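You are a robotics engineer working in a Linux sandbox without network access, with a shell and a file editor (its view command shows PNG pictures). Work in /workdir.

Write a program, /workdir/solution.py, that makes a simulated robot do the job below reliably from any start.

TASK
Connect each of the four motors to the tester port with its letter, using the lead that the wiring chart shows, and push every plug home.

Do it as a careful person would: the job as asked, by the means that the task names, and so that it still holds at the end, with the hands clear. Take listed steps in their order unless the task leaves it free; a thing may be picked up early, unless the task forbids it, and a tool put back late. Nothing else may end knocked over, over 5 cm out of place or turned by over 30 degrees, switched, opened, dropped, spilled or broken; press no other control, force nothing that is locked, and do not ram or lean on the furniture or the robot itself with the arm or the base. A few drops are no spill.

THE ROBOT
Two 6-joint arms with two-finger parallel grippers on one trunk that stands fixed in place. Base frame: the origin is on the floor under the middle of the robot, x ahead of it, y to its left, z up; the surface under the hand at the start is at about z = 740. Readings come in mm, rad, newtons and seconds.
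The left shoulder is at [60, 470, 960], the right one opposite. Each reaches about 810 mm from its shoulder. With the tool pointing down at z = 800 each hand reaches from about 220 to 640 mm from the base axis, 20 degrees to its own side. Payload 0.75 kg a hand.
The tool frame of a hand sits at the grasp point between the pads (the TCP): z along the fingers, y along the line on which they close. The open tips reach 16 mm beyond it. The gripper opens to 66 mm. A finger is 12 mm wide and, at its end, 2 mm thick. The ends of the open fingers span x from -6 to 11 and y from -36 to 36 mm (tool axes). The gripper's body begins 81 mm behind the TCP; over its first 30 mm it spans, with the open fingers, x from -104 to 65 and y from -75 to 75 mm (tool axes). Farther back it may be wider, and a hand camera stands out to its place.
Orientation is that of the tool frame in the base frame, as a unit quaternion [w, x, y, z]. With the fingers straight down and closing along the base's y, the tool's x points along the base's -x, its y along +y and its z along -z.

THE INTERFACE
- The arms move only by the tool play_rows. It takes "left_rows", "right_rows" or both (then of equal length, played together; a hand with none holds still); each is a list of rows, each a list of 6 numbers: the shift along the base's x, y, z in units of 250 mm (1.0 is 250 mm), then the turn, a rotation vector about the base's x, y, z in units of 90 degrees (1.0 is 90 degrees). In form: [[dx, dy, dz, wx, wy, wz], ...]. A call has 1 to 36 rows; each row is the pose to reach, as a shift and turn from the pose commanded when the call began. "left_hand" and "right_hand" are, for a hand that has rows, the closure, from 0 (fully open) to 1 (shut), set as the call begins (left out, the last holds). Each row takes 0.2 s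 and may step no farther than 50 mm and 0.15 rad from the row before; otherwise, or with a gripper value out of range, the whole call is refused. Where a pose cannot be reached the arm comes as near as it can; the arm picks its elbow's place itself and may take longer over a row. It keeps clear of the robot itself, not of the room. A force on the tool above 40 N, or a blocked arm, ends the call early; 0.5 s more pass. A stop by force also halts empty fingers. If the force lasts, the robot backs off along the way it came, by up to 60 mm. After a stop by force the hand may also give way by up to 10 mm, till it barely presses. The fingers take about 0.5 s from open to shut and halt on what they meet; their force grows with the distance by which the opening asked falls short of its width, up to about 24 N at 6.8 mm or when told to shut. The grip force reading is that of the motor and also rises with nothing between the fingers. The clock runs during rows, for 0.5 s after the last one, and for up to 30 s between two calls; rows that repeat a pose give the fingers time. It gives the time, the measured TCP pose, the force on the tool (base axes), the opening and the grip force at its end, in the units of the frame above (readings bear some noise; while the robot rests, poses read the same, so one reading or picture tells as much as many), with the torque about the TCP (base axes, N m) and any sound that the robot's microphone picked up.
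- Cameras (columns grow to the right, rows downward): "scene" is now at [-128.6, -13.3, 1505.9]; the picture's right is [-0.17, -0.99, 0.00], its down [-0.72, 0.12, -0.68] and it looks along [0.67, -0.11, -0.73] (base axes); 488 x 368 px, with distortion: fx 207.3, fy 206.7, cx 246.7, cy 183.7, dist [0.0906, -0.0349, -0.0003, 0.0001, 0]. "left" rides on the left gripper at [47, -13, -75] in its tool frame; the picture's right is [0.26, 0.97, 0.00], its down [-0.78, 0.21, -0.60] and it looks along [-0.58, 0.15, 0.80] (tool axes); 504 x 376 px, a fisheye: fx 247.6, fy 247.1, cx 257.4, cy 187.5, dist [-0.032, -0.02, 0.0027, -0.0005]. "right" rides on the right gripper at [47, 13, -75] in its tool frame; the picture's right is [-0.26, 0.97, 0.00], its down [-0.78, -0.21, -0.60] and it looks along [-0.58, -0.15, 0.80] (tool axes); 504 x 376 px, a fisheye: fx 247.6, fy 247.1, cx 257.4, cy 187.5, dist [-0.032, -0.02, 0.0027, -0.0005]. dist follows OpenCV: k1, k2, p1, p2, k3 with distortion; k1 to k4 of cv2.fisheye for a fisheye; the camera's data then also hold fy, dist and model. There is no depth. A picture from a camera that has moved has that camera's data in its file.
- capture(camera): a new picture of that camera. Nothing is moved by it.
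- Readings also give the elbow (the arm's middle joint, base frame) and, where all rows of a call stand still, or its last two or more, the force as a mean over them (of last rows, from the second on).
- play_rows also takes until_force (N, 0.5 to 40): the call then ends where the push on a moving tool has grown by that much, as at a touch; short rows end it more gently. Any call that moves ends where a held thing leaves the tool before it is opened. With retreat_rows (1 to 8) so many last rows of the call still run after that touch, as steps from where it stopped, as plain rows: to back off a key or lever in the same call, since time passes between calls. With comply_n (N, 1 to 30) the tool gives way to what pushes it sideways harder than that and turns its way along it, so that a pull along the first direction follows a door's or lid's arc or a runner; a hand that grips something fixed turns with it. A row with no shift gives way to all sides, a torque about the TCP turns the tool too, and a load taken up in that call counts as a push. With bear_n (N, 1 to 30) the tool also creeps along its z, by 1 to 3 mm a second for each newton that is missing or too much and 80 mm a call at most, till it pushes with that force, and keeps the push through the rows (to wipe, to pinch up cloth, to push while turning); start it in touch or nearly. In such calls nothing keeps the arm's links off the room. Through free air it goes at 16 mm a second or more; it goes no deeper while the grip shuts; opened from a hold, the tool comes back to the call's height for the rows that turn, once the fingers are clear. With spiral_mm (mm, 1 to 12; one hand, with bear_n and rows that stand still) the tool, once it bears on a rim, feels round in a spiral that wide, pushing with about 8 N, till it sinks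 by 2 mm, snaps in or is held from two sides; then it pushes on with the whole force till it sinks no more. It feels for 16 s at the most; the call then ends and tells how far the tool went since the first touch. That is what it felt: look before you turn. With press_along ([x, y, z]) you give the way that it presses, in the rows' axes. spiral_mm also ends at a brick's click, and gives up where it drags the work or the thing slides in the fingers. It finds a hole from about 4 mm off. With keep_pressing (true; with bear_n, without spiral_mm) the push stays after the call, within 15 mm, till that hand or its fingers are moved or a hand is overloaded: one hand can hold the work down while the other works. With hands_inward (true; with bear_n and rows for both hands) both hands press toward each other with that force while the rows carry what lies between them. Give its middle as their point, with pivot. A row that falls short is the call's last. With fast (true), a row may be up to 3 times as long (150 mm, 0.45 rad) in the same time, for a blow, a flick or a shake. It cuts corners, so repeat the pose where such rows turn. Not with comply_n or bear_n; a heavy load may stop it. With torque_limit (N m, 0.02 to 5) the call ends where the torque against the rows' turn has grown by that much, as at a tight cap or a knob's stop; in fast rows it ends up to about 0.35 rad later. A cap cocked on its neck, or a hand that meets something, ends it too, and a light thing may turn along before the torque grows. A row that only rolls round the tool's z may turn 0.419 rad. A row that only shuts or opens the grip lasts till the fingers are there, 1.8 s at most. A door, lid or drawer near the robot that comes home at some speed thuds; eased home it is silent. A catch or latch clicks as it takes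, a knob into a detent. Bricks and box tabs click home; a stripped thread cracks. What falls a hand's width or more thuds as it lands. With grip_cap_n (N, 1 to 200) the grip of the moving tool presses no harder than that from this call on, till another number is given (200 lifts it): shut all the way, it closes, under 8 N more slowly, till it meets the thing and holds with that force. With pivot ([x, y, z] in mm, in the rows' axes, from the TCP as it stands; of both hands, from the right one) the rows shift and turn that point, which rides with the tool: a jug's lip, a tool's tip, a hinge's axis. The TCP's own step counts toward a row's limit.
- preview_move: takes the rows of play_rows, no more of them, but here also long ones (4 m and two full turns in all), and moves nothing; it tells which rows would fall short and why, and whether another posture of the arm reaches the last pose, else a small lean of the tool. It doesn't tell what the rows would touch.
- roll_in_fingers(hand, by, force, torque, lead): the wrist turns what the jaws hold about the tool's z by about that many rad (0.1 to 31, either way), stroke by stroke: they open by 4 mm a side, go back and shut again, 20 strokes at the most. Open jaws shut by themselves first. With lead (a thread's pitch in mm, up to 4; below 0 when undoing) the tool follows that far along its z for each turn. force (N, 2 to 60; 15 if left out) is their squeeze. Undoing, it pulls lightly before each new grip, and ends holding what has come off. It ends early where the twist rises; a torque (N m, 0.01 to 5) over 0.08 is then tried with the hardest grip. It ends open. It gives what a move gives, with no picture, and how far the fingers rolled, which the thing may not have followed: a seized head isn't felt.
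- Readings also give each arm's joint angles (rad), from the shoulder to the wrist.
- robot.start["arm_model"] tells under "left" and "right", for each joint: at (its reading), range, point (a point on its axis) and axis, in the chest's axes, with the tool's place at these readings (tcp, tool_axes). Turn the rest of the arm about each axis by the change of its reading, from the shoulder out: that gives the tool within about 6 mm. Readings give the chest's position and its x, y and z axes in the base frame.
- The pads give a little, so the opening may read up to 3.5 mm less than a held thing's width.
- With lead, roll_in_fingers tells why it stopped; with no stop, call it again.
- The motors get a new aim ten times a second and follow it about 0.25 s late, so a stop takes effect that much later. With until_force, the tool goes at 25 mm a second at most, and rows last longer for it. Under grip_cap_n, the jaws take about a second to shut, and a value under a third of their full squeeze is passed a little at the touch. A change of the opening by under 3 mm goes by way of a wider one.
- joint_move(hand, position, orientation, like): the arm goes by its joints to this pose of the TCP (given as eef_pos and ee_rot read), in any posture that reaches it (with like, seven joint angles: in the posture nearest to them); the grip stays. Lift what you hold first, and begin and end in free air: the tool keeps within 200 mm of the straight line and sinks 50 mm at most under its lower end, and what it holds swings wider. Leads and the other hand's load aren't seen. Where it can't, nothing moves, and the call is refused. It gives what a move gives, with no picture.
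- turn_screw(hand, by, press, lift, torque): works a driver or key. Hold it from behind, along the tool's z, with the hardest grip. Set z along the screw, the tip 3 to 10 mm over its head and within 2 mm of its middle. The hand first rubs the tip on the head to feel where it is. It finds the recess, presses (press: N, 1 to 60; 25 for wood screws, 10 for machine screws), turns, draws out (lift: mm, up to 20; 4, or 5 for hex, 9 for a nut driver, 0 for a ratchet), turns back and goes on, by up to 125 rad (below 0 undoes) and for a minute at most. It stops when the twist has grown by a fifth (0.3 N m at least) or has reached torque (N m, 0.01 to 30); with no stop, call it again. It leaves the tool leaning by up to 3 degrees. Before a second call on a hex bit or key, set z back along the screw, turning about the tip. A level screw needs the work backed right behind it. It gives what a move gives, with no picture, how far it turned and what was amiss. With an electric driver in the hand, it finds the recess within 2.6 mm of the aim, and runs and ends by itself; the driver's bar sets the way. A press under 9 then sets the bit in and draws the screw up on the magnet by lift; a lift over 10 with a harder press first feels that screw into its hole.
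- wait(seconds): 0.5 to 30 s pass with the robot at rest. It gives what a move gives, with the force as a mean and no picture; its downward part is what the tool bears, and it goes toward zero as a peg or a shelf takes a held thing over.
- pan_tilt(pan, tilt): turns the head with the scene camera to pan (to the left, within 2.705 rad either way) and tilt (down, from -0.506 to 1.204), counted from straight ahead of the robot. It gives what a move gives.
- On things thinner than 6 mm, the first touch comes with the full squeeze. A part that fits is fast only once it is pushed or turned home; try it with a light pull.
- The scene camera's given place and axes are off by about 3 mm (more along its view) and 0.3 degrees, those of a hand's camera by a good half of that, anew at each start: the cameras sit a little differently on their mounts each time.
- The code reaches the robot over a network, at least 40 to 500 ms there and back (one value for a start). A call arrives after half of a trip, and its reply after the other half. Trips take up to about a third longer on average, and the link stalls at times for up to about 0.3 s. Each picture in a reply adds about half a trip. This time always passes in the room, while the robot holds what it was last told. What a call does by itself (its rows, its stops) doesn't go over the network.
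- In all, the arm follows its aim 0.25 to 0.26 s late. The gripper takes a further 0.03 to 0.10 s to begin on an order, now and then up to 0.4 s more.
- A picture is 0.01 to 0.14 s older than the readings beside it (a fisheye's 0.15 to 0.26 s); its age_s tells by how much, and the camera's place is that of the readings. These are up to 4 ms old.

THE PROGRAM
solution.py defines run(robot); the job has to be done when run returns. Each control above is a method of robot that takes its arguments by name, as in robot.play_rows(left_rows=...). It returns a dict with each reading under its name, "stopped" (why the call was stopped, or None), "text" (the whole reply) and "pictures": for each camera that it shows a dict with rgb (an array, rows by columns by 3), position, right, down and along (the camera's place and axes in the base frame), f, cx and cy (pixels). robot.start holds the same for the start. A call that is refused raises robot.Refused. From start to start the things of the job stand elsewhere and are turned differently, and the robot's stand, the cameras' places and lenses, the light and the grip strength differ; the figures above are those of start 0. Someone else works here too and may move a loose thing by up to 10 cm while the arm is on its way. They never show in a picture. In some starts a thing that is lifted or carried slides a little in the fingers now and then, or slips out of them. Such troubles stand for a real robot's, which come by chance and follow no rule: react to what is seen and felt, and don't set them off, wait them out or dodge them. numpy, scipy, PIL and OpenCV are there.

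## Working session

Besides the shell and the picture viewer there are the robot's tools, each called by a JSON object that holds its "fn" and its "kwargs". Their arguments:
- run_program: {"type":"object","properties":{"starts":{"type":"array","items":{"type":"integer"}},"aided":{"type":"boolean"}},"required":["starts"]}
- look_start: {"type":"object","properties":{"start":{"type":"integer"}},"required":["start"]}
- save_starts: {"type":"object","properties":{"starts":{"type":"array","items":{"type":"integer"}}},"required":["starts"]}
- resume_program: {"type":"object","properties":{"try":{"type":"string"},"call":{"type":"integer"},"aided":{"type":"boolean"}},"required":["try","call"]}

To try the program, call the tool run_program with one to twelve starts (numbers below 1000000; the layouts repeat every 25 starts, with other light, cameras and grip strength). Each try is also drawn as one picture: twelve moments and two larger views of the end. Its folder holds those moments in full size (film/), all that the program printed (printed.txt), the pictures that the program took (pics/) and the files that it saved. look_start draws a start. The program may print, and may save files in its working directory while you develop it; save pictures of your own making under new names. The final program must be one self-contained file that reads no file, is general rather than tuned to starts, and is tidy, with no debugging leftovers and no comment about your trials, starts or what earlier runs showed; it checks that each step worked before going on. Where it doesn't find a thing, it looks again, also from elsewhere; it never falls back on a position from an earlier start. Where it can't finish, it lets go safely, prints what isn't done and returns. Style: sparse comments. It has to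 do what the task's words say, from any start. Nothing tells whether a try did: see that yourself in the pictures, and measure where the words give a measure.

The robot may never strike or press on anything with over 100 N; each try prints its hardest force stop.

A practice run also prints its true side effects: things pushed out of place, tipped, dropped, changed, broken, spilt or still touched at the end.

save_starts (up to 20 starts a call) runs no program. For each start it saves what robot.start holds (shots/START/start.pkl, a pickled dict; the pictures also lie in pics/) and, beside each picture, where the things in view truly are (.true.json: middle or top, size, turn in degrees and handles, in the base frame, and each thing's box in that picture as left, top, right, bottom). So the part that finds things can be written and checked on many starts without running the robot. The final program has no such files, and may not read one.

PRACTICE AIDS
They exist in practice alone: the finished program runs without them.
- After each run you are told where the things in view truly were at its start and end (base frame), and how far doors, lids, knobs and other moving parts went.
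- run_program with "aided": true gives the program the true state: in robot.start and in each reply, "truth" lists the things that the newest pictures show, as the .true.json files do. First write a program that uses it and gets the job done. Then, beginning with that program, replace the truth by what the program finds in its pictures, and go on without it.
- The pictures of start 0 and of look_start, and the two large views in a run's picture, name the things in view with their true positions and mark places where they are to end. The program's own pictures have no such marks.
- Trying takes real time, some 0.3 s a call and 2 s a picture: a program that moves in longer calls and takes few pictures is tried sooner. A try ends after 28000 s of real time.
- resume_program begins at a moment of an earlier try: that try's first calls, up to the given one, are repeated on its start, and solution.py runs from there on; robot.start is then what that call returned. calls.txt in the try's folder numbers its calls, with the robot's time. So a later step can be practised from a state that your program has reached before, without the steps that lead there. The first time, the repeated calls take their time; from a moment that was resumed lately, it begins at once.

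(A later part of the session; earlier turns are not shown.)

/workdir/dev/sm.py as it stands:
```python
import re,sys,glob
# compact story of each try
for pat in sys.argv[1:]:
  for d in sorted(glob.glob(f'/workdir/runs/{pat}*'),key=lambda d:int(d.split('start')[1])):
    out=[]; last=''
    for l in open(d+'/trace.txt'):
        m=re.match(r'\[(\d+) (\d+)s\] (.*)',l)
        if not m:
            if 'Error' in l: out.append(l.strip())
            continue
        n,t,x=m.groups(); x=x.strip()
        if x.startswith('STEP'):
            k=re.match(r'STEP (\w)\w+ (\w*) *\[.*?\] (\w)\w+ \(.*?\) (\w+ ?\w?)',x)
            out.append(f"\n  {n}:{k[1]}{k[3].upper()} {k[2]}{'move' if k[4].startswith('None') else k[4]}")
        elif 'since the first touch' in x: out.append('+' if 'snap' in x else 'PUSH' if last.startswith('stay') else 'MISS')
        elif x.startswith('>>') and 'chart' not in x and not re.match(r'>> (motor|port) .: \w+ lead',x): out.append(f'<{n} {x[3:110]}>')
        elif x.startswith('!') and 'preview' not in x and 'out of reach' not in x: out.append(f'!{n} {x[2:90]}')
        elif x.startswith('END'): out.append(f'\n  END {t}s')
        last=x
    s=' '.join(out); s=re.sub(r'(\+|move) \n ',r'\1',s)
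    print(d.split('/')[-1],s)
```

{"fn": "run_program", "kwargs": {"starts": [62,63,64,65,66,67,68,69,76,84,86,88]}}

```text
start 62: the program ran to its end; ended at 488 s after 266 calls; force stops 0; side effects: none; picture: runs/059_start62/film.png
truly, at the start (base frame, mm): blue motor lead middle [279.0, -7.0, 743.0]; blue motor plug middle [270.0, 184.0, 746.0], turned 5.0 degrees; blue motor plug middle [261.0, -196.0, 746.0], turned 166.0 degrees; red motor lead middle [312.0, -93.0, 743.0]; red motor plug middle [316.0, 99.0, 746.0], turned -1.0 degrees; red motor plug middle [308.0, -285.0, 746.0], turned 179.0 degrees; yellow motor lead middle [398.0, -100.0, 743.0]; yellow motor plug middle [377.0, 89.0, 746.0], turned -1.0 degrees; yellow motor plug middle [417.0, -289.0, 746.0], turned 179.0 degrees; green motor lead middle [412.0, -45.0, 744.0]; green motor plug middle [425.0, 139.0, 746.0], turned 15.0 degrees; green motor plug middle [337.0, -220.0, 746.0], turned 152.0 degrees; towel tray middle [440.0, 405.0, 752.0], turned -90.0 degrees; control board middle [455.0, -485.0, 750.0], turned -93.0 degrees; fan bridge middle [305.0, -520.0, 750.0], turned -87.0 degrees; wiring chart middle [730.0, -120.0, 873.0], turned -84.0 degrees
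truly, at the end (base frame, mm): blue motor lead middle [475.0, -173.0, 796.0]; blue motor plug middle [540.0, -79.0, 784.0], turned 88.0 degrees; blue motor plug middle [505.0, -270.0, 779.0], turned -90.0 degrees; red motor lead middle [457.0, 32.0, 781.0]; red motor plug middle [505.0, 68.0, 779.0], turned -90.0 degrees; red motor plug middle [540.0, -3.0, 784.0], turned 90.0 degrees; yellow motor lead middle [464.0, -150.0, 781.0]; yellow motor plug middle [540.0, -117.0, 784.0], turned 90.0 degrees; yellow motor plug middle [505.0, -188.0, 779.0], turned -90.0 degrees; green motor lead middle [483.0, 58.0, 777.0]; green motor plug middle [505.0, 150.0, 779.0], turned -90.0 degrees; green motor plug middle [540.0, -40.0, 785.0], turned 90.0 degrees; control board middle [455.0, -485.0, 750.0], turned -93.0 degrees; towel tray middle [440.0, 405.0, 752.0], turned -90.0 degrees; fan bridge middle [305.0, -520.0, 750.0], turned -87.0 degrees; wiring chart middle [730.0, -120.0, 873.0], turned -84.0 degrees

start 63: the program ran to its end; ended at 528 s after 289 calls; force stops 0; side effects: none; picture: runs/059_start63/film.png
truly, at the start (base frame, mm): blue motor lead middle [292.0, -198.0, 744.0]; blue motor plug middle [306.0, -7.0, 746.0], turned -3.0 degrees; blue motor plug middle [270.0, -388.0, 746.0], turned 173.0 degrees; red motor lead middle [285.0, -157.0, 743.0]; red motor plug middle [259.0, 29.0, 746.0], turned -6.0 degrees; red motor plug middle [336.0, -340.0, 746.0], turned -170.0 degrees; yellow motor lead middle [399.0, -169.0, 744.0]; yellow motor plug middle [422.0, 21.0, 746.0], turned -11.0 degrees; yellow motor plug middle [384.0, -360.0, 746.0], turned 175.0 degrees; green motor lead middle [394.0, -81.0, 743.0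]; green motor plug middle [357.0, 103.0, 746.0], turned -3.0 degrees; green motor plug middle [471.0, -255.0, 746.0], turned -157.0 degrees; control board middle [455.0, -535.0, 750.0], turned -93.0 degrees; wiring chart middle [707.0, -97.0, 873.0], turned -87.0 degrees; fan bridge middle [305.0, -570.0, 750.0], turned -87.0 degrees
truly, at the end (base frame, mm): blue motor lead middle [474.0, -223.0, 795.0]; blue motor plug middle [540.0, -129.0, 784.0], turned 91.0 degrees; blue motor plug middle [505.0, -320.0, 779.0], turned -90.0 degrees; red motor lead middle [457.0, -16.0, 792.0]; red motor plug middle [505.0, 18.0, 779.0], turned -90.0 degrees; red motor plug middle [540.0, -53.0, 784.0], turned 91.0 degrees; yellow motor lead middle [465.0, -200.0, 781.0]; yellow motor plug middle [540.0, -167.0, 784.0], turned 91.0 degrees; yellow motor plug middle [505.0, -238.0, 779.0], turned -90.0 degrees; green motor lead middle [485.0, 6.0, 779.0]; green motor plug middle [505.0, 100.0, 779.0], turned -90.0 degrees; green motor plug middle [540.0, -90.0, 784.0], turned 88.0 degrees; towel tray middle [440.0, 355.0, 752.0], turned -90.0 degrees; control board middle [455.0, -535.0, 750.0], turned -93.0 degrees; fan bridge middle [305.0, -570.0, 750.0], turned -87.0 degrees; wiring chart middle [707.0, -97.0, 873.0], turned -87.0 degrees

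start 64: the program ran to its end; ended at 597 s after 330 calls; force stops 0; side effects: none; picture: runs/059_start64/film.png
truly, at the start (base frame, mm): blue motor lead middle [331.0, -83.0, 743.0]; blue motor plug middle [319.0, 109.0, 746.0], turned 4.0 degrees; blue motor plug middle [343.0, -274.0, 746.0], turned -176.0 degrees; red motor lead middle [461.0, -89.0, 743.0]; red motor plug middle [464.0, 103.0, 746.0], turned -2.0 degrees; red motor plug middle [461.0, -280.0, 746.0], turned -180.0 degrees; yellow motor lead middle [395.0, -160.0, 743.0]; yellow motor plug middle [376.0, 31.0, 746.0], turned 6.0 degrees; yellow motor plug middle [414.0, -351.0, 746.0], turned -174.0 degrees; green motor lead middle [483.0, -2.0, 744.0]; green motor plug middle [507.0, 188.0, 746.0], turned -6.0 degrees; green motor plug middle [439.0, -188.0, 746.0], turned 161.0 degrees; control board middle [455.0, -485.0, 750.0], turned -93.0 degrees; fan bridge middle [305.0, -520.0, 750.0], turned -87.0 degrees
truly, at the end (base frame, mm): blue motor lead middle [474.0, -172.0, 796.0]; blue motor plug middle [540.0, -79.0, 784.0], turned 90.0 degrees; blue motor plug middle [505.0, -270.0, 779.0], turned -90.0 degrees; red motor lead middle [466.0, 32.0, 779.0]; red motor plug middle [505.0, 68.0, 778.0], turned -91.0 degrees; red motor plug middle [540.0, -3.0, 784.0], turned 89.0 degrees; yellow motor lead middle [463.0, -151.0, 781.0]; yellow motor plug middle [540.0, -117.0, 784.0], turned 91.0 degrees; yellow motor plug middle [505.0, -188.0, 779.0], turned -89.0 degrees; green motor lead middle [481.0, 56.0, 786.0]; green motor plug middle [505.0, 150.0, 779.0], turned -90.0 degrees; green motor plug middle [540.0, -41.0, 784.0], turned 89.0 degrees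; control board middle [455.0, -485.0, 750.0], turned -93.0 degrees; towel tray middle [440.0, 405.0, 752.0], turned -90.0 degrees; fan bridge middle [305.0, -520.0, 750.0], turned -87.0 degrees; wiring chart middle [703.0, -30.0, 873.0], turned -94.0 degrees

start 65: the program ran to its end; ended at 581 s after 314 calls; force stops 0; side effects: none; picture: runs/059_start65/film.png
truly, at the start (base frame, mm): blue motor lead middle [286.0, -131.0, 743.0]; blue motor plug middle [265.0, 60.0, 746.0], turned 6.0 degrees; blue motor plug middle [306.0, -322.0, 746.0], turned -174.0 degrees; red motor lead middle [461.0, -63.0, 743.0]; red motor plug middle [460.0, 128.0, 746.0], turned -3.0 degrees; red motor plug middle [459.0, -253.0, 746.0], turned 176.0 degrees; yellow motor lead middle [450.0, -66.0, 744.0]; yellow motor plug middle [500.0, 118.0, 746.0], turned -10.0 degrees; yellow motor plug middle [407.0, -253.0, 746.0], turned 173.0 degrees; green motor lead middle [414.0, 40.0, 743.0]; green motor plug middle [407.0, 232.0, 746.0], turned 2.0 degrees; green motor plug middle [417.0, -152.0, 749.0], turned 180.0 degrees; wiring chart middle [710.0, -68.0, 873.0], turned -100.0 degrees; towel tray middle [440.0, 455.0, 752.0], turned -90.0 degrees
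truly, at the end (base frame, mm): blue motor lead middle [473.0, -122.0, 796.0]; blue motor plug middle [539.0, -28.0, 784.0], turned 89.0 degrees; blue motor plug middle [505.0, -220.0, 779.0], turned -90.0 degrees; red motor lead middle [462.0, 78.0, 777.0]; red motor plug middle [505.0, 118.0, 779.0], turned -90.0 degrees; red motor plug middle [540.0, 47.0, 784.0], turned 89.0 degrees; yellow motor lead middle [460.0, -97.0, 779.0]; yellow motor plug middle [540.0, -67.0, 784.0], turned 89.0 degrees; yellow motor plug middle [505.0, -138.0, 779.0], turned -90.0 degrees; green motor lead middle [478.0, 108.0, 788.0]; green motor plug middle [505.0, 200.0, 779.0], turned -90.0 degrees; green motor plug middle [540.0, 9.0, 784.0], turned 90.0 degrees; control board middle [455.0, -435.0, 750.0], turned -93.0 degrees; towel tray middle [440.0, 455.0, 752.0], turned -90.0 degrees; fan bridge middle [305.0, -470.0, 750.0], turned -87.0 degrees; wiring chart middle [710.0, -68.0, 873.0], turned -100.0 degrees

start 66: the program ran to its end; ended at 664 s after 338 calls; force stops 0; side effects: none; picture: runs/059_start66/film.png
truly, at the start (base frame, mm): blue motor lead middle [252.0, 50.0, 743.0]; blue motor plug middle [279.0, 241.0, 746.0], turned -8.0 degrees; blue motor plug middle [225.0, -139.0, 746.0], turned 172.0 degrees; red motor lead middle [307.0, 29.0, 743.0]; red motor plug middle [340.0, 218.0, 746.0], turned -10.0 degrees; red motor plug middle [274.0, -160.0, 746.0], turned 170.0 degrees; yellow motor lead middle [413.0, 5.0, 743.0]; yellow motor plug middle [468.0, 189.0, 746.0], turned -17.0 degrees; yellow motor plug middle [358.0, -179.0, 746.0], turned 163.0 degrees; green motor lead middle [482.0, 99.0, 743.0]; green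 motor plug middle [489.0, 291.0, 746.0], turned -2.0 degrees; green motor plug middle [475.0, -93.0, 746.0], turned 178.0 degrees; fan bridge middle [305.0, -420.0, 750.0], turned -87.0 degrees; control board middle [455.0, -385.0, 750.0], turned -93.0 degrees; towel tray middle [440.0, 505.0, 752.0], turned -90.0 degrees; wiring chart middle [709.0, 56.0, 873.0], turned -85.0 degrees
truly, at the end (base frame, mm): blue motor lead middle [477.0, -74.0, 797.0]; blue motor plug middle [540.0, 21.0, 784.0], turned 91.0 degrees; blue motor plug middle [504.0, -170.0, 779.0], turned -90.0 degrees; red motor lead middle [459.0, 134.0, 781.0]; red motor plug middle [505.0, 168.0, 779.0], turned -90.0 degrees; red motor plug middle [540.0, 97.0, 784.0], turned 88.0 degrees; yellow motor lead middle [464.0, -47.0, 780.0]; yellow motor plug middle [540.0, -17.0, 784.0], turned 88.0 degrees; yellow motor plug middle [505.0, -88.0, 779.0], turned -90.0 degrees; green motor lead middle [484.0, 157.0, 779.0]; green motor plug middle [505.0, 250.0, 779.0], turned -90.0 degrees; green motor plug middle [540.0, 59.0, 784.0], turned 89.0 degrees; control board middle [455.0, -385.0, 750.0], turned -93.0 degrees; fan bridge middle [305.0, -420.0, 750.0], turned -87.0 degrees; towel tray middle [440.0, 505.0, 752.0], turned -90.0 degrees; wiring chart middle [709.0, 56.0, 873.0], turned -85.0 degrees

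start 67: the program ran to its end; ended at 675 s after 387 calls; force stops 1, the hardest at 40 N; side effects: none; picture: runs/059_start67/film.png
truly, at the start (base frame, mm): blue motor lead middle [298.0, -134.0, 744.0]; blue motor plug middle [262.0, 54.0, 746.0], turned 14.0 degrees; blue motor plug middle [310.0, -324.0, 746.0], turned -179.0 degrees; red motor lead middle [325.0, 20.0, 743.0]; red motor plug middle [341.0, 202.0, 746.0], turned 10.0 degrees; red motor plug middle [223.0, -131.0, 746.0], turned 133.0 degrees; yellow motor lead middle [422.0, -86.0, 743.0]; yellow motor plug middle [383.0, 101.0, 746.0], turned 10.0 degrees; yellow motor plug middle [459.0, -274.0, 746.0], turned -174.0 degrees; green motor lead middle [445.0, -57.0, 744.0]; green motor plug middle [476.0, 132.0, 746.0], turned -7.0 degrees; green motor plug middle [401.0, -244.0, 746.0], turned 166.0 degrees; control board middle [455.0, -435.0, 750.0], turned -93.0 degrees; fan bridge middle [305.0, -470.0, 750.0], turned -87.0 degrees
truly, at the end (base frame, mm): blue motor lead middle [475.0, -121.0, 797.0]; blue motor plug middle [540.0, -28.0, 784.0], turned 88.0 degrees; blue motor plug middle [505.0, -220.0, 779.0], turned -90.0 degrees; red motor lead middle [457.0, 82.0, 780.0]; red motor plug middle [505.0, 118.0, 779.0], turned -90.0 degrees; red motor plug middle [539.0, 47.0, 784.0], turned 89.0 degrees; yellow motor lead middle [463.0, -99.0, 781.0]; yellow motor plug middle [540.0, -66.0, 784.0], turned 89.0 degrees; yellow motor plug middle [505.0, -138.0, 779.0], turned -90.0 degrees; green motor lead middle [482.0, 106.0, 778.0]; green motor plug middle [504.0, 200.0, 778.0], turned -90.0 degrees; green motor plug middle [540.0, 9.0, 784.0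], turned 89.0 degrees; control board middle [455.0, -435.0, 750.0], turned -93.0 degrees; towel tray middle [440.0, 455.0, 752.0], turned -90.0 degrees; fan bridge middle [305.0, -470.0, 750.0], turned -87.0 degrees; wiring chart middle [746.0, 6.0, 873.0], turned -94.0 degrees

start 68: the program ran to its end; ended at 566 s after 275 calls; force stops 0; side effects: none; picture: runs/059_start68/film.png
truly, at the start (base frame, mm): blue motor lead middle [327.0, -38.0, 743.0]; blue motor plug middle [307.0, 153.0, 746.0], turned 6.0 degrees; blue motor plug middle [346.0, -229.0, 746.0], turned -174.0 degrees; red motor lead middle [398.0, -23.0, 743.0]; red motor plug middle [372.0, 167.0, 746.0], turned 4.0 degrees; red motor plug middle [437.0, -211.0, 746.0], turned -166.0 degrees; yellow motor lead middle [358.0, 59.0, 743.0]; yellow motor plug middle [322.0, 247.0, 746.0], turned 12.0 degrees; yellow motor plug middle [398.0, -129.0, 746.0], turned -168.0 degrees; green motor lead middle [478.0, -3.0, 743.0]; green motor plug middle [483.0, 189.0, 746.0], turned -2.0 degrees; green motor plug middle [473.0, -195.0, 746.0], turned 178.0 degrees
truly, at the end (base frame, mm): blue motor lead middle [479.0, -73.0, 797.0]; blue motor plug middle [540.0, 21.0, 784.0], turned 90.0 degrees; blue motor plug middle [505.0, -170.0, 779.0], turned -90.0 degrees; red motor lead middle [458.0, 133.0, 780.0]; red motor plug middle [505.0, 168.0, 779.0], turned -90.0 degrees; red motor plug middle [540.0, 97.0, 784.0], turned 88.0 degrees; yellow motor lead middle [464.0, -50.0, 781.0]; yellow motor plug middle [539.0, -17.0, 784.0], turned 90.0 degrees; yellow motor plug middle [505.0, -88.0, 779.0], turned -90.0 degrees; green motor lead middle [484.0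, 157.0, 778.0]; green motor plug middle [504.0, 250.0, 779.0], turned -90.0 degrees; green motor plug middle [540.0, 59.0, 784.0], turned 90.0 degrees; control board middle [455.0, -385.0, 750.0], turned -93.0 degrees; fan bridge middle [305.0, -420.0, 750.0], turned -87.0 degrees; towel tray middle [440.0, 505.0, 752.0], turned -90.0 degrees; wiring chart middle [713.0, 96.0, 873.0], turned -88.0 degrees

start 69: the program ran to its end; ended at 519 s after 272 calls; force stops 0; side effects: none; picture: runs/059_start69/film.png
truly, at the start (base frame, mm): blue motor lead middle [301.0, -16.0, 743.0]; blue motor plug middle [305.0, 176.0, 746.0], turned -1.0 degrees; blue motor plug middle [296.0, -208.0, 746.0], turned 179.0 degrees; red motor lead middle [354.0, 44.0, 743.0]; red motor plug middle [380.0, 234.0, 746.0], turned -8.0 degrees; red motor plug middle [329.0, -147.0, 746.0], turned 172.0 degrees; yellow motor lead middle [447.0, -125.0, 744.0]; yellow motor plug middle [468.0, 65.0, 746.0], turned -12.0 degrees; yellow motor plug middle [442.0, -317.0, 746.0], turned 178.0 degrees; green motor lead middle [457.0, -8.0, 743.0]; green motor plug middle [429.0, 181.0, 746.0], turned 3.0 degrees; green motor plug middle [492.0, -196.0, 746.0], turned -173.0 degrees; control board middle [455.0, -435.0, 750.0], turned -93.0 degrees; fan bridge middle [305.0, -470.0, 750.0], turned -87.0 degrees; wiring chart middle [713.0, 12.0, 873.0], turned -82.0 degrees
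truly, at the end (base frame, mm): blue motor lead middle [472.0, -123.0, 795.0]; blue motor plug middle [540.0, -29.0, 784.0], turned 89.0 degrees; blue motor plug middle [505.0, -220.0, 779.0], turned -90.0 degrees; red motor lead middle [457.0, 83.0, 780.0]; red motor plug middle [505.0, 118.0, 779.0], turned -90.0 degrees; red motor plug middle [539.0, 47.0, 784.0], turned 88.0 degrees; yellow motor lead middle [462.0, -100.0, 780.0]; yellow motor plug middle [539.0, -67.0, 784.0], turned 90.0 degrees; yellow motor plug middle [505.0, -138.0, 779.0], turned -90.0 degrees; green motor lead middle [483.0, 107.0, 778.0]; green motor plug middle [505.0, 200.0, 779.0], turned -89.0 degrees; green motor plug middle [540.0, 9.0, 784.0], turned 90.0 degrees; control board middle [455.0, -435.0, 750.0], turned -93.0 degrees; towel tray middle [440.0, 455.0, 752.0], turned -90.0 degrees; fan bridge middle [305.0, -470.0, 750.0], turned -87.0 degrees; wiring chart middle [713.0, 12.0, 873.0], turned -82.0 degrees

start 76: the program ran to its end; ended at 814 s after 362 calls; force stops 0; side effects: none; picture: runs/059_start76/film.png
truly, at the start (base frame, mm): blue motor lead middle [407.0, 47.0, 743.0]; blue motor plug middle [458.0, 232.0, 746.0], turned -15.0 degrees; blue motor plug middle [357.0, -138.0, 746.0], turned 164.0 degrees; red motor lead middle [343.0, 130.0, 743.0]; red motor plug middle [349.0, 322.0, 746.0], turned -2.0 degrees; red motor plug middle [337.0, -62.0, 746.0], turned 178.0 degrees; yellow motor lead middle [429.0, 53.0, 744.0]; yellow motor plug middle [391.0, 239.0, 746.0], turned 3.0 degrees; yellow motor plug middle [472.0, -132.0, 746.0], turned -176.0 degrees; green motor lead middle [478.0, 106.0, 743.0]; green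 motor plug middle [469.0, 297.0, 746.0], turned 6.0 degrees; green motor plug middle [484.0, -86.0, 746.0], turned -178.0 degrees; towel tray middle [440.0, 555.0, 752.0], turned -90.0 degrees; fan bridge middle [305.0, -370.0, 750.0], turned -87.0 degrees; control board middle [455.0, -335.0, 750.0], turned -93.0 degrees
truly, at the end (base frame, mm): blue motor lead middle [472.0, -23.0, 801.0]; blue motor plug middle [540.0, 71.0, 784.0], turned 90.0 degrees; blue motor plug middle [505.0, -120.0, 779.0], turned -90.0 degrees; red motor lead middle [453.0, 185.0, 781.0]; red motor plug middle [505.0, 218.0, 779.0], turned -90.0 degrees; red motor plug middle [539.0, 147.0, 785.0], turned 90.0 degrees; yellow motor lead middle [458.0, -5.0, 789.0]; yellow motor plug middle [540.0, 33.0, 784.0], turned 89.0 degrees; yellow motor plug middle [505.0, -38.0, 779.0], turned -89.0 degrees; green motor lead middle [481.0, 207.0, 777.0]; green motor plug middle [505.0, 300.0, 779.0], turned -89.0 degrees; green motor plug middle [540.0, 109.0, 784.0], turned 90.0 degrees; control board middle [455.0, -335.0, 750.0], turned -93.0 degrees; fan bridge middle [305.0, -370.0, 750.0], turned -87.0 degrees; towel tray middle [440.0, 555.0, 752.0], turned -90.0 degrees; wiring chart middle [717.0, 101.0, 873.0], turned -98.0 degrees

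start 84: the program ran to its end; ended at 640 s after 325 calls; force stops 0; side effects: none; picture: runs/059_start84/film.png
truly, at the start (base frame, mm): blue motor lead middle [295.0, -180.0, 743.0]; blue motor plug middle [275.0, 11.0, 746.0], turned 6.0 degrees; blue motor plug middle [314.0, -371.0, 746.0], turned -174.0 degrees; red motor lead middle [389.0, 26.0, 744.0]; red motor plug middle [321.0, 205.0, 746.0], turned 14.0 degrees; red motor plug middle [484.0, -139.0, 750.0], turned -145.0 degrees; yellow motor lead middle [481.0, -169.0, 743.0]; yellow motor plug middle [487.0, 23.0, 746.0], turned -2.0 degrees; yellow motor plug middle [474.0, -361.0, 746.0], turned 179.0 degrees; green motor lead middle [462.0, -94.0, 743.0]; green motor plug middle [435.0, 96.0, 746.0], turned 7.0 degrees; green motor plug middle [513.0, -277.0, 746.0], turned -156.0 degrees; towel tray middle [440.0, 355.0, 752.0], turned -90.0 degrees; wiring chart middle [733.0, -133.0, 873.0], turned -84.0 degrees
truly, at the end (base frame, mm): blue motor lead middle [472.0, -223.0, 796.0]; blue motor plug middle [539.0, -129.0, 784.0], turned 90.0 degrees; blue motor plug middle [505.0, -320.0, 780.0], turned -90.0 degrees; red motor lead middle [454.0, -17.0, 782.0]; red motor plug middle [505.0, 18.0, 779.0], turned -91.0 degrees; red motor plug middle [540.0, -53.0, 784.0], turned 91.0 degrees; yellow motor lead middle [460.0, -200.0, 780.0]; yellow motor plug middle [539.0, -167.0, 784.0], turned 90.0 degrees; yellow motor plug middle [505.0, -238.0, 779.0], turned -90.0 degrees; green motor lead middle [464.0, 6.0, 793.0]; green motor plug middle [505.0, 100.0, 779.0], turned -90.0 degrees; green motor plug middle [539.0, -91.0, 785.0], turned 90.0 degrees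; towel tray middle [440.0, 355.0, 752.0], turned -90.0 degrees; control board middle [455.0, -535.0, 750.0], turned -93.0 degrees; fan bridge middle [305.0, -570.0, 750.0], turned -87.0 degrees; wiring chart middle [733.0, -133.0, 873.0], turned -84.0 degrees

start 86: the program ran to its end; ended at 536 s after 293 calls; force stops 0; side effects: none; picture: runs/059_start86/film.png
truly, at the start (base frame, mm): blue motor lead middle [311.0, 38.0, 743.0]; blue motor plug middle [282.0, 227.0, 746.0], turned 1.0 degrees; blue motor plug middle [352.0, -149.0, 746.0], turned -170.0 degrees; red motor lead middle [269.0, 18.0, 744.0]; red motor plug middle [338.0, 191.0, 746.0], turned -34.0 degrees; red motor plug middle [283.0, -164.0, 746.0], turned -157.0 degrees; yellow motor lead middle [454.0, 52.0, 743.0]; yellow motor plug middle [473.0, 242.0, 746.0], turned -2.0 degrees; yellow motor plug middle [436.0, -139.0, 746.0], turned 175.0 degrees; green motor lead middle [442.0, 114.0, 744.0]; green motor plug middle [401.0, 301.0, 746.0], turned 6.0 degrees; green motor plug middle [487.0, -72.0, 746.0], turned -171.0 degrees; towel tray middle [440.0, 555.0, 752.0], turned -90.0 degrees; control board middle [455.0, -335.0, 750.0], turned -93.0 degrees; fan bridge middle [305.0, -370.0, 750.0], turned -87.0 degrees; wiring chart middle [703.0, 81.0, 873.0], turned -95.0 degrees
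truly, at the end (base frame, mm): blue motor lead middle [476.0, -23.0, 805.0]; blue motor plug middle [540.0, 71.0, 784.0], turned 90.0 degrees; blue motor plug middle [505.0, -120.0, 779.0], turned -90.0 degrees; red motor lead middle [459.0, 184.0, 781.0]; red motor plug middle [505.0, 218.0, 779.0], turned -90.0 degrees; red motor plug middle [540.0, 147.0, 784.0], turned 88.0 degrees; yellow motor lead middle [462.0, -6.0, 794.0]; yellow motor plug middle [539.0, 33.0, 785.0], turned 88.0 degrees; yellow motor plug middle [505.0, -38.0, 779.0], turned -90.0 degrees; green motor lead middle [489.0, 207.0, 773.0]; green motor plug middle [505.0, 300.0, 779.0], turned -90.0 degrees; green motor plug middle [540.0, 110.0, 785.0], turned 88.0 degrees; control board middle [455.0, -335.0, 750.0], turned -93.0 degrees; fan bridge middle [305.0, -370.0, 750.0], turned -87.0 degrees; towel tray middle [440.0, 555.0, 752.0], turned -90.0 degrees; wiring chart middle [703.0, 81.0, 873.0], turned -95.0 degrees

start 88: the program ran to its end; ended at 558 s after 293 calls; force stops 0; side effects: none; picture: runs/059_start88/film.png
truly, at the start (base frame, mm): blue motor lead middle [292.0, -198.0, 744.0]; blue motor plug middle [306.0, -7.0, 746.0], turned -3.0 degrees; blue motor plug middle [270.0, -388.0, 746.0], turned 173.0 degrees; red motor lead middle [285.0, -157.0, 743.0]; red motor plug middle [259.0, 29.0, 746.0], turned -6.0 degrees; red motor plug middle [336.0, -340.0, 746.0], turned -170.0 degrees; yellow motor lead middle [399.0, -169.0, 744.0]; yellow motor plug middle [422.0, 21.0, 746.0], turned -11.0 degrees; yellow motor plug middle [384.0, -361.0, 746.0], turned 175.0 degrees; green motor lead middle [394.0, -81.0, 743.0]; green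 motor plug middle [357.0, 103.0, 746.0], turned -3.0 degrees; green motor plug middle [470.0, -256.0, 746.0], turned -157.0 degrees; control board middle [455.0, -535.0, 750.0], turned -93.0 degrees; fan bridge middle [305.0, -570.0, 750.0], turned -87.0 degrees; towel tray middle [440.0, 355.0, 752.0], turned -90.0 degrees; wiring chart middle [707.0, -98.0, 873.0], turned -87.0 degrees
truly, at the end (base frame, mm): blue motor lead middle [473.0, -223.0, 795.0]; blue motor plug middle [540.0, -129.0, 784.0], turned 90.0 degrees; blue motor plug middle [505.0, -320.0, 779.0], turned -90.0 degrees; red motor lead middle [456.0, -14.0, 793.0]; red motor plug middle [505.0, 18.0, 779.0], turned -91.0 degrees; red motor plug middle [539.0, -53.0, 784.0], turned 89.0 degrees; yellow motor lead middle [463.0, -201.0, 781.0]; yellow motor plug middle [540.0, -167.0, 784.0], turned 90.0 degrees; yellow motor plug middle [505.0, -238.0, 779.0], turned -90.0 degrees; green motor lead middle [483.0, 7.0, 780.0]; green motor plug middle [505.0, 100.0, 779.0], turned -90.0 degrees; green motor plug middle [540.0, -91.0, 784.0], turned 89.0 degrees; towel tray middle [440.0, 355.0, 752.0], turned -90.0 degrees; control board middle [455.0, -535.0, 750.0], turned -93.0 degrees; fan bridge middle [305.0, -570.0, 750.0], turned -87.0 degrees; wiring chart middle [707.0, -98.0, 873.0], turned -87.0 degrees
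```

```bash
cd /workdir && python3 dev/sm.py 059;  python3 dev/t63.py 059 | grep -v "^(" | cut -c1-170; grep -n "passed its limit" runs/059_start67/trace.txt | cut -c1-200
```

```text
059_start62 
  30:gL motor Y + 57:gR port Y + 89:yR motor E + 115:yR port E + 145:rL motor X + 177:rL port X + 203:bR motor Z + 234:bR port Z + END 487s
059_start63 
  30:yR motor E MISS + 68:yR port E + 97:gL motor Y + 123:gR port Y + 158:bR motor Z + 183:bR port Z + 213:rL motor X + 248:rR port X + END 528s
059_start64 
  34:gR move 50:gR move 67:gL motor Y + 108:gR port Y + 137:rL motor X + 180:rR port X + 220:yR motor E + 248:yR port E + 274:bR motor Z + 299:bR port Z + END 597s
059_start65 
  42:gL motor Y + 68:gL port Y + 103:yR motor E + 129:yR port E + 158:rL motor X + 187:rR move 205:rL port X + 241:bR motor Z + 276:bR port Z + END 581s
059_start66 
  30:gL move 50:gL motor Y + 76:gL port Y + 102:yR motor E + 128:yL CABLEmove 142:yR port E + 172:rL motor X + 200:rL port X + 241:bL move 258:bL move 272:bR motor Z + 298:bL port Z + END 664s
059_start67 
  30:gL motor Y + 58:gL port Y MISS <77 green lead: the plug does not sit in the fingers as it should> 
  85:gL port Y MISS MISS !118 play_rows ['stopped in row 6 (left hand): the force on the tool passed its limit at 40 N <118 green lead: stopped in row 6 (left hand): the force on the tool passed its limit at 40 N (the readings are > 
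  127:gL port Y <135 green lead: the plug has shifted too far in the fingers> 
  143:gR move 159:gL port Y MISS + 193:yR motor E + 221:yR port E + 257:bR motor Z + 290:bR port Z + 318:rL motor X MISS + 358:rL port X + END 675s
059_start68 
  26:gL move 42:gL motor Y + 68:gL port Y + 106:rL motor X + 138:rL port X + 163:yR motor E + 191:yR port E + 220:bR motor Z + 245:bL port Z + END 566s
059_start69 
  30:yR motor E + 56:yR port E + 83:gL motor Y + 113:gL port Y + 138:rL motor X + 166:rL port X + 206:bR motor Z + 234:bR port Z + END 519s
059_start76 
  34:gL move 50:gL motor Y + 76:gL port Y 
  98:gL port Y 
  120:gL CABLEmove 136:gL port Y + 180:yR motor E + 211:yL port E + 247:bR motor Z + 276:bL port Z + 303:rL motor X + 331:rL port X + END 814s
059_start84 
  54:rL motor X + 80:rR port X + 125:gL motor Y + 153:gR port Y + 184:yR move 200:yR motor E + 226:yR port E + 264:bR motor Z + 291:bR port Z + END 640s
059_start86 
  42:gL motor Y + 70:gL port Y + 98:yR motor E + 134:yL port E + 168:rL motor X + 198:rL port X + 224:bR motor Z + 251:bL port Z + END 536s
059_start88 
  30:yR motor E + 60:yR port E + 89:gL motor Y + 119:gR port Y + 154:bR motor Z + 180:bR port Z + 204:rL motor X MISS MISS + 259:rR port X + END 558s
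      059_63 47 35, 0, 0 1 5 ap [ 0.  -0.1 -0.2] pre [ 2.7  2.2 -2.3] went [ 0.7  0.2 -0.5]
      059_67 339 35, 0, 0 1 5 ap [-0.8 -0.2 -0.2] pre [ 0.1 -1.8 -2.1] went [ 5.5 -2.7  7.4]
      059_88 224 20, 0, 9 1 5 ap [ 0.6 -0.   0.3] pre [ 2.9 -2.5 -1.8] went [ 5.3 -0.8 -9.6]
      059_88 234 20, 0, 9 2 5 ap [ 0.2 -0.4 -0.1] pre [ 1.5 -2.1 -2.4] went [ 6.   0.7 -9.2]
      059_67 74 36, 0, 0 1 4 ap [ 0.2 -0.2  0.1] pre [ 1.8 -1.5 -2.5] went [-3.1 -3.3 -6.4]
      059_67 106 36, 8, 0 1 3 ap [-0.2  0.1 -0.6] pre [ 2.2 -1.4 -0.9] went [ 0.6 -2.5 -2.8]
      059_67 116 36, 8, 0 2 4 ap [ 0.2 -0.2  0.6] pre [ 2.6 -1.7 -1.9] went [-5.   1.5 -6.5]
      059_67 174 36, 0, 0 1 2 ap [0.1 0.2 0.5] pre [ 1.8 -1.4 -3.6] went [-3.2  1.3 -1. ]
81:[118 217s]   ! play_rows ['stopped in row 6 (left hand): the force on the tool passed its limit at 40 N (the readings are from after the stop); the commanded pose is now the measured one']
82:[118 217s] >> green lead: stopped in row 6 (left hand): the force on the tool passed its limit at 40 N (the readings are from after the stop); the commanded pose is now the measured one
```

```bash
cd /workdir && sed -n '/^\[58 /,/^\[193 /p' runs/059_start67/trace.txt | grep -v "crowding\|fix right" | sed 's/the commanded pose is now the measured one//; s/stopped in row 3 (left hand): //' | cut -c1-190
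```

```text
[58 102s] STEP green  [401, -66, 746, -101] left (36, 0, 0) port Y None
[60 110s]   fix left 4 [-3.3  2.  -2.6  0.7  0.3 -0.8]
[60 110s]   tips True [-0.5 -0.8 -0.9]
[60 110s]   fit 72 [ 0.9  0.1 -0.5 -0.   0.8  0.6] at [401.1 -67.2 745.5] []
[62 113s]   approach [1.1] [ 0.3 -1.   2.7] F [-4.1  5.1  3.4]
[63 114s]   stay {'opening': 0} opening 16.0 moved [ 1.  -0.7 -1. ]
[67 122s]   fix left 3 [-1.5 -1.6 -1.9 -0.7  0.4  0.3]
[67 122s]   fit 78 [-3.1  0.2 -5.1 -0.6  0.4  2. ] at [515.4   2.8 827.7] []
[69 124s]   fix left 4 [-0.1 -0.3  1.1  0.3 -0.1 -0.3]
[69 124s]   fit 72 [ 0.2 -0.  -0.1 -0.1 -0.1 -0.2] at [534.6   5.1 801.5] []
[73 128s]   approach [0.8, 0.3] [ 0.2 -0.2  0.1] F [-4.5  6.2  2. ]
[74 134s]   ! play_rows ['the left tool went since the first touch: [-3.1, -3.3, -6.4]', 'it sank and bears again, or is held from two sides; ']
[74 134s]   stay {'bear_n': 15, 'spiral_mm': 4} opening 15.8 moved [-1.3 -4.8 -8.9]
[77 136s]   fix left 4 [ 1.8  0.6 -0.8  0.2 -0.2 -0.1]
[77 136s]   fit 38 [-4.1  0.4 -1.  -2.4 17.2 -1. ] at [514.4   4.8 827.1] []
[77 136s] >> green lead: the plug does not sit in the fingers as it should
[80 145s]   stay {'opening': 26} opening 25.9 moved [ 1.1 -1.3  0.5]
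[83 150s]   fix left 8 [-1.3 -2.8  0.2 -0.5  0.3 -0.3]
[84 150s]   bench green [(0.92, [402, -66, 746, -109])] []
[85 150s] STEP green  [402, -66, 746, -109] left (36, 8, 0) port Y None
[87 158s]   fix left 5 [-0.   2.7 -1.7  0.5  0.  -0.4]
[87 158s]   fit 62 [ 1.7  0.6 -1.7  2.7 -1.  -0.8] at [403.9 -70.4 744.3] []
[89 162s]   approach [1.3] [-0.1 -1.3  1.3] F [-5.6  5.6  2.5]
[90 163s]   stay {'opening': 0} opening 16.2 moved [ 0.4 -0.1  0. ]
[93 170s]   fix left 3 [-0.1 -2.5  2.6 -0.8 -0.3  0.3]
[93 170s]   fit 62 [-5.3  0.6 -2.7 -1.9  2.7  1.7] at [513.7   3.1 831. ] []
[95 172s]   fix left 3 [-1.1  1.  -1.1  0.5  0.  -0.3]
[95 172s]   fit 64 [-0.3 -0.2  0.2 -0.4  0.1 -0.6] at [532.7   6.2 796.7] []
[105 181s]   approach [0.7, 0.4, 0.6, 0.5, 0.2] [-0.2  0.1 -0.6] F [-5.3  6.   2. ]
[106 198s]   ! play_rows ['the left tool went since the first touch: [0.6, -2.5, -2.8]']
[106 198s]   stay {'bear_n': 15, 'spiral_mm': 4} opening 16.0 moved [ 2.8 -3.9 -3.7]
[109 201s]   fix left 4 [ 2.4  0.4 -1.9 -0.1 -0.1  0.1]
[109 201s]   fit 67 [-2.5 -0.1 -0.9  1.4 11.5 -0.6] at [514.4   6.  826.6] []
[111 202s]   fix left 4 [-1.6 -0.8  2.5  0.5 -0.2 -0.6]
[111 202s]   fit 69 [-0.9 -0.   0.3  0.   0.6  0.7] at [532.    3.9 802. ] []
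[115 206s]   approach [0.8, 0.2] [ 0.2 -0.2  0.6] F [-6.1  7.1  1.8]
[116 215s]   ! play_rows ['the left tool went since the first touch: [-5.0, 1.5, -6.5]', 'it sank and bears again, or is held from two sides; ']
[116 215s]   stay {'bear_n': 15, 'spiral_mm': 6} opening 16.0 moved [-2.4 -0.2 -8.4]
[118 217s]   ! play_rows ['stopped in row 6 (left hand): the force on the tool passed its limit at 40 N (the readings are from after the stop); ']
[118 217s] >> green lead: stopped in row 6 (left hand): the force on the tool passed its limit at 40 N (the readings are from after the stop); 
[122 226s]   stay {'opening': 26} opening 26.1 moved [ 2.  -1.3  0.8]
[125 232s]   fix left 8 [-1.7 -2.5 -0.1 -0.8  0.4  0.2]
[126 232s]   bench green [(0.91, [408, -70, 746, -113])] []
[127 232s] STEP green  [408, -70, 746, -113] left (41, 8, 0) port Y None
[129 240s]   fix left 4 [ 3.2  4.2 -1.   0.6 -0.4  0. ]
[129 240s]   fit 60 [ 2.2  0.9 -2.3  2.7 -0.9 -0.2] at [409.5 -71.4 743.7] []
[131 243s]   approach [1.3] [-1.  -0.8  1.5] F [-5.4  6.2  3.3]
[132 244s]   stay {'opening': 0} opening 16.0 moved [ 1.2 -1.2  1.1]
[135 251s]   fix left 5 [-3.  -2.8 -2.8 -1.2  0.8  0.6]
[135 251s]   fit 63 [-8.3  0.5 -1.2 -2.9  4.7  2.4] at [510.6   0.9 833.9] []
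[135 251s] >> green lead: the plug has shifted too far in the fingers
[138 259s]   stay {'opening': 26} opening 25.9 moved [ 1.1 -0.7  0.4]
[141 265s]   fix left 9 [ 0.4  1.2 -1.2  0.5  0.  -0.2]
[142 265s]   bench green [(0.92, [410, -74, 746, -116])] []
[143 265s] STEP green  [410, -74, 746, -116] right (0, 180, 0) None [289, 15, 746, -110]
[145 272s]   tips True [-2.6  0.4 -2.3]
[145 272s]   fit 68 [ 0.   0.3  1.6 -0.3  0.2  1.5] at [408.1 -70.  747.6] []
[149 277s]   approach [2.4, 1.0] [-0.2  1.   0.1] F [-2.4 -1.8  6.4]
[150 279s]   stay {'opening': 0} opening 16.0 moved [ 1.8 -0.3 -0.3]
[154 286s]   stay {'opening': 26} opening 25.9 moved [ 1.9 -0.3 -2.2]
[157 291s]   fix left 9 [-0.2  0.6 -0.5  0.1  0.1 -0. ]
[158 291s]   bench green [(0.94, [282, -2, 746, -116])] []
[159 291s] STEP green  [282, -2, 746, -116] left (36, 0, 0) port Y None
[161 298s]   fix left 2 [ 1.9 -0.1  0.8 -0.2 -0.2  0.3]
[161 298s]   fit 74 [ 0.3  0.  -0.5  0.5  0.2 -1. ] at [283.1  -3.8 745.5] []
[163 301s]   approach [1.0] [-0.4 -0.9  0.5] F [-3.9  5.2  2.8]
[164 303s]   stay {'opening': 0} opening 16.0 moved [ 2.2 -1.4  0.6]
[167 309s]   fix left 3 [-1.5 -1.1 -0.3 -0.1  0.1 -0.2]
[167 309s]   fit 73 [-4.9  0.3 -1.9  1.6 -1.6  0.7] at [511.8   2.6 833.1] []
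[169 310s]   fix left 2 [ 0.2 -0.8  1.1 -0.1 -0.1 -0.1]
[169 310s]   fit 76 [-0.1  0.   0.  -0.4  0.1  0.1] at [535.    5.6 801.6] []
[173 314s]   approach [1.0, 0.2] [0.1 0.2 0.5] F [-6.   6.2  3.1]
[174 331s]   ! play_rows ['the left tool went since the first touch: [-3.2, 1.3, -1.0]']
[174 331s]   stay {'bear_n': 15, 'spiral_mm': 4} opening 16.0 moved [-1.4 -0.1 -4.6]
[177 334s]   fix left 5 [ 1.4  0.3  0.5  0.3 -0.2 -0.2]
[177 334s]   fit 73 [-0.8 -0.1  0.3 -0.9 -0.5  0.4] at [510.6   5.5 824.8] []
[179 336s]   fix left 5 [ 0.1  0.   0.  -0.2  0.1  0.2]
[179 336s]   fit 73 [ 0.8  0.2 -0.5 -1.5 -1.3 -0.1] at [534.7   5.  797.2] []
[183 340s]   approach [0.8, 0.3] [ 0.2 -0.2 -0.4] F [-5.1  6.1  3.2]
[184 346s]   ! play_rows ['the left tool went since the first touch: [-1.1, -0.7, -8.2]', 'heard: snap', 'it sank and bears again, or is held from two sides; ']
[184 346s]   stay {'bear_n': 15, 'spiral_mm': 6} opening 16.0 moved [ -0.7  -1.3 -12.5]
[185 348s]   stay {'opening': 26} opening 25.9 moved [ 0.  -0.1  0.1]
[188 350s]   fix left 13 [ 2.7  0.9 -0.5  0.2 -0.1 -0. ]
[188 350s]   out green [534.   4. 783.] -0.4 []
[191 356s]   fix left 7 [-1.6 -1.9 -2.   0.3  0.4 -0.7]
[192 356s]   bench yellow [(0.95, [452, -278, 746, -86]), (0.95, [370, 96, 746, 116])] []
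[193 356s] STEP yellow  [452, -278, 746, -86] right (20, 8, 9) motor E [471, -366, 791, -78]
```

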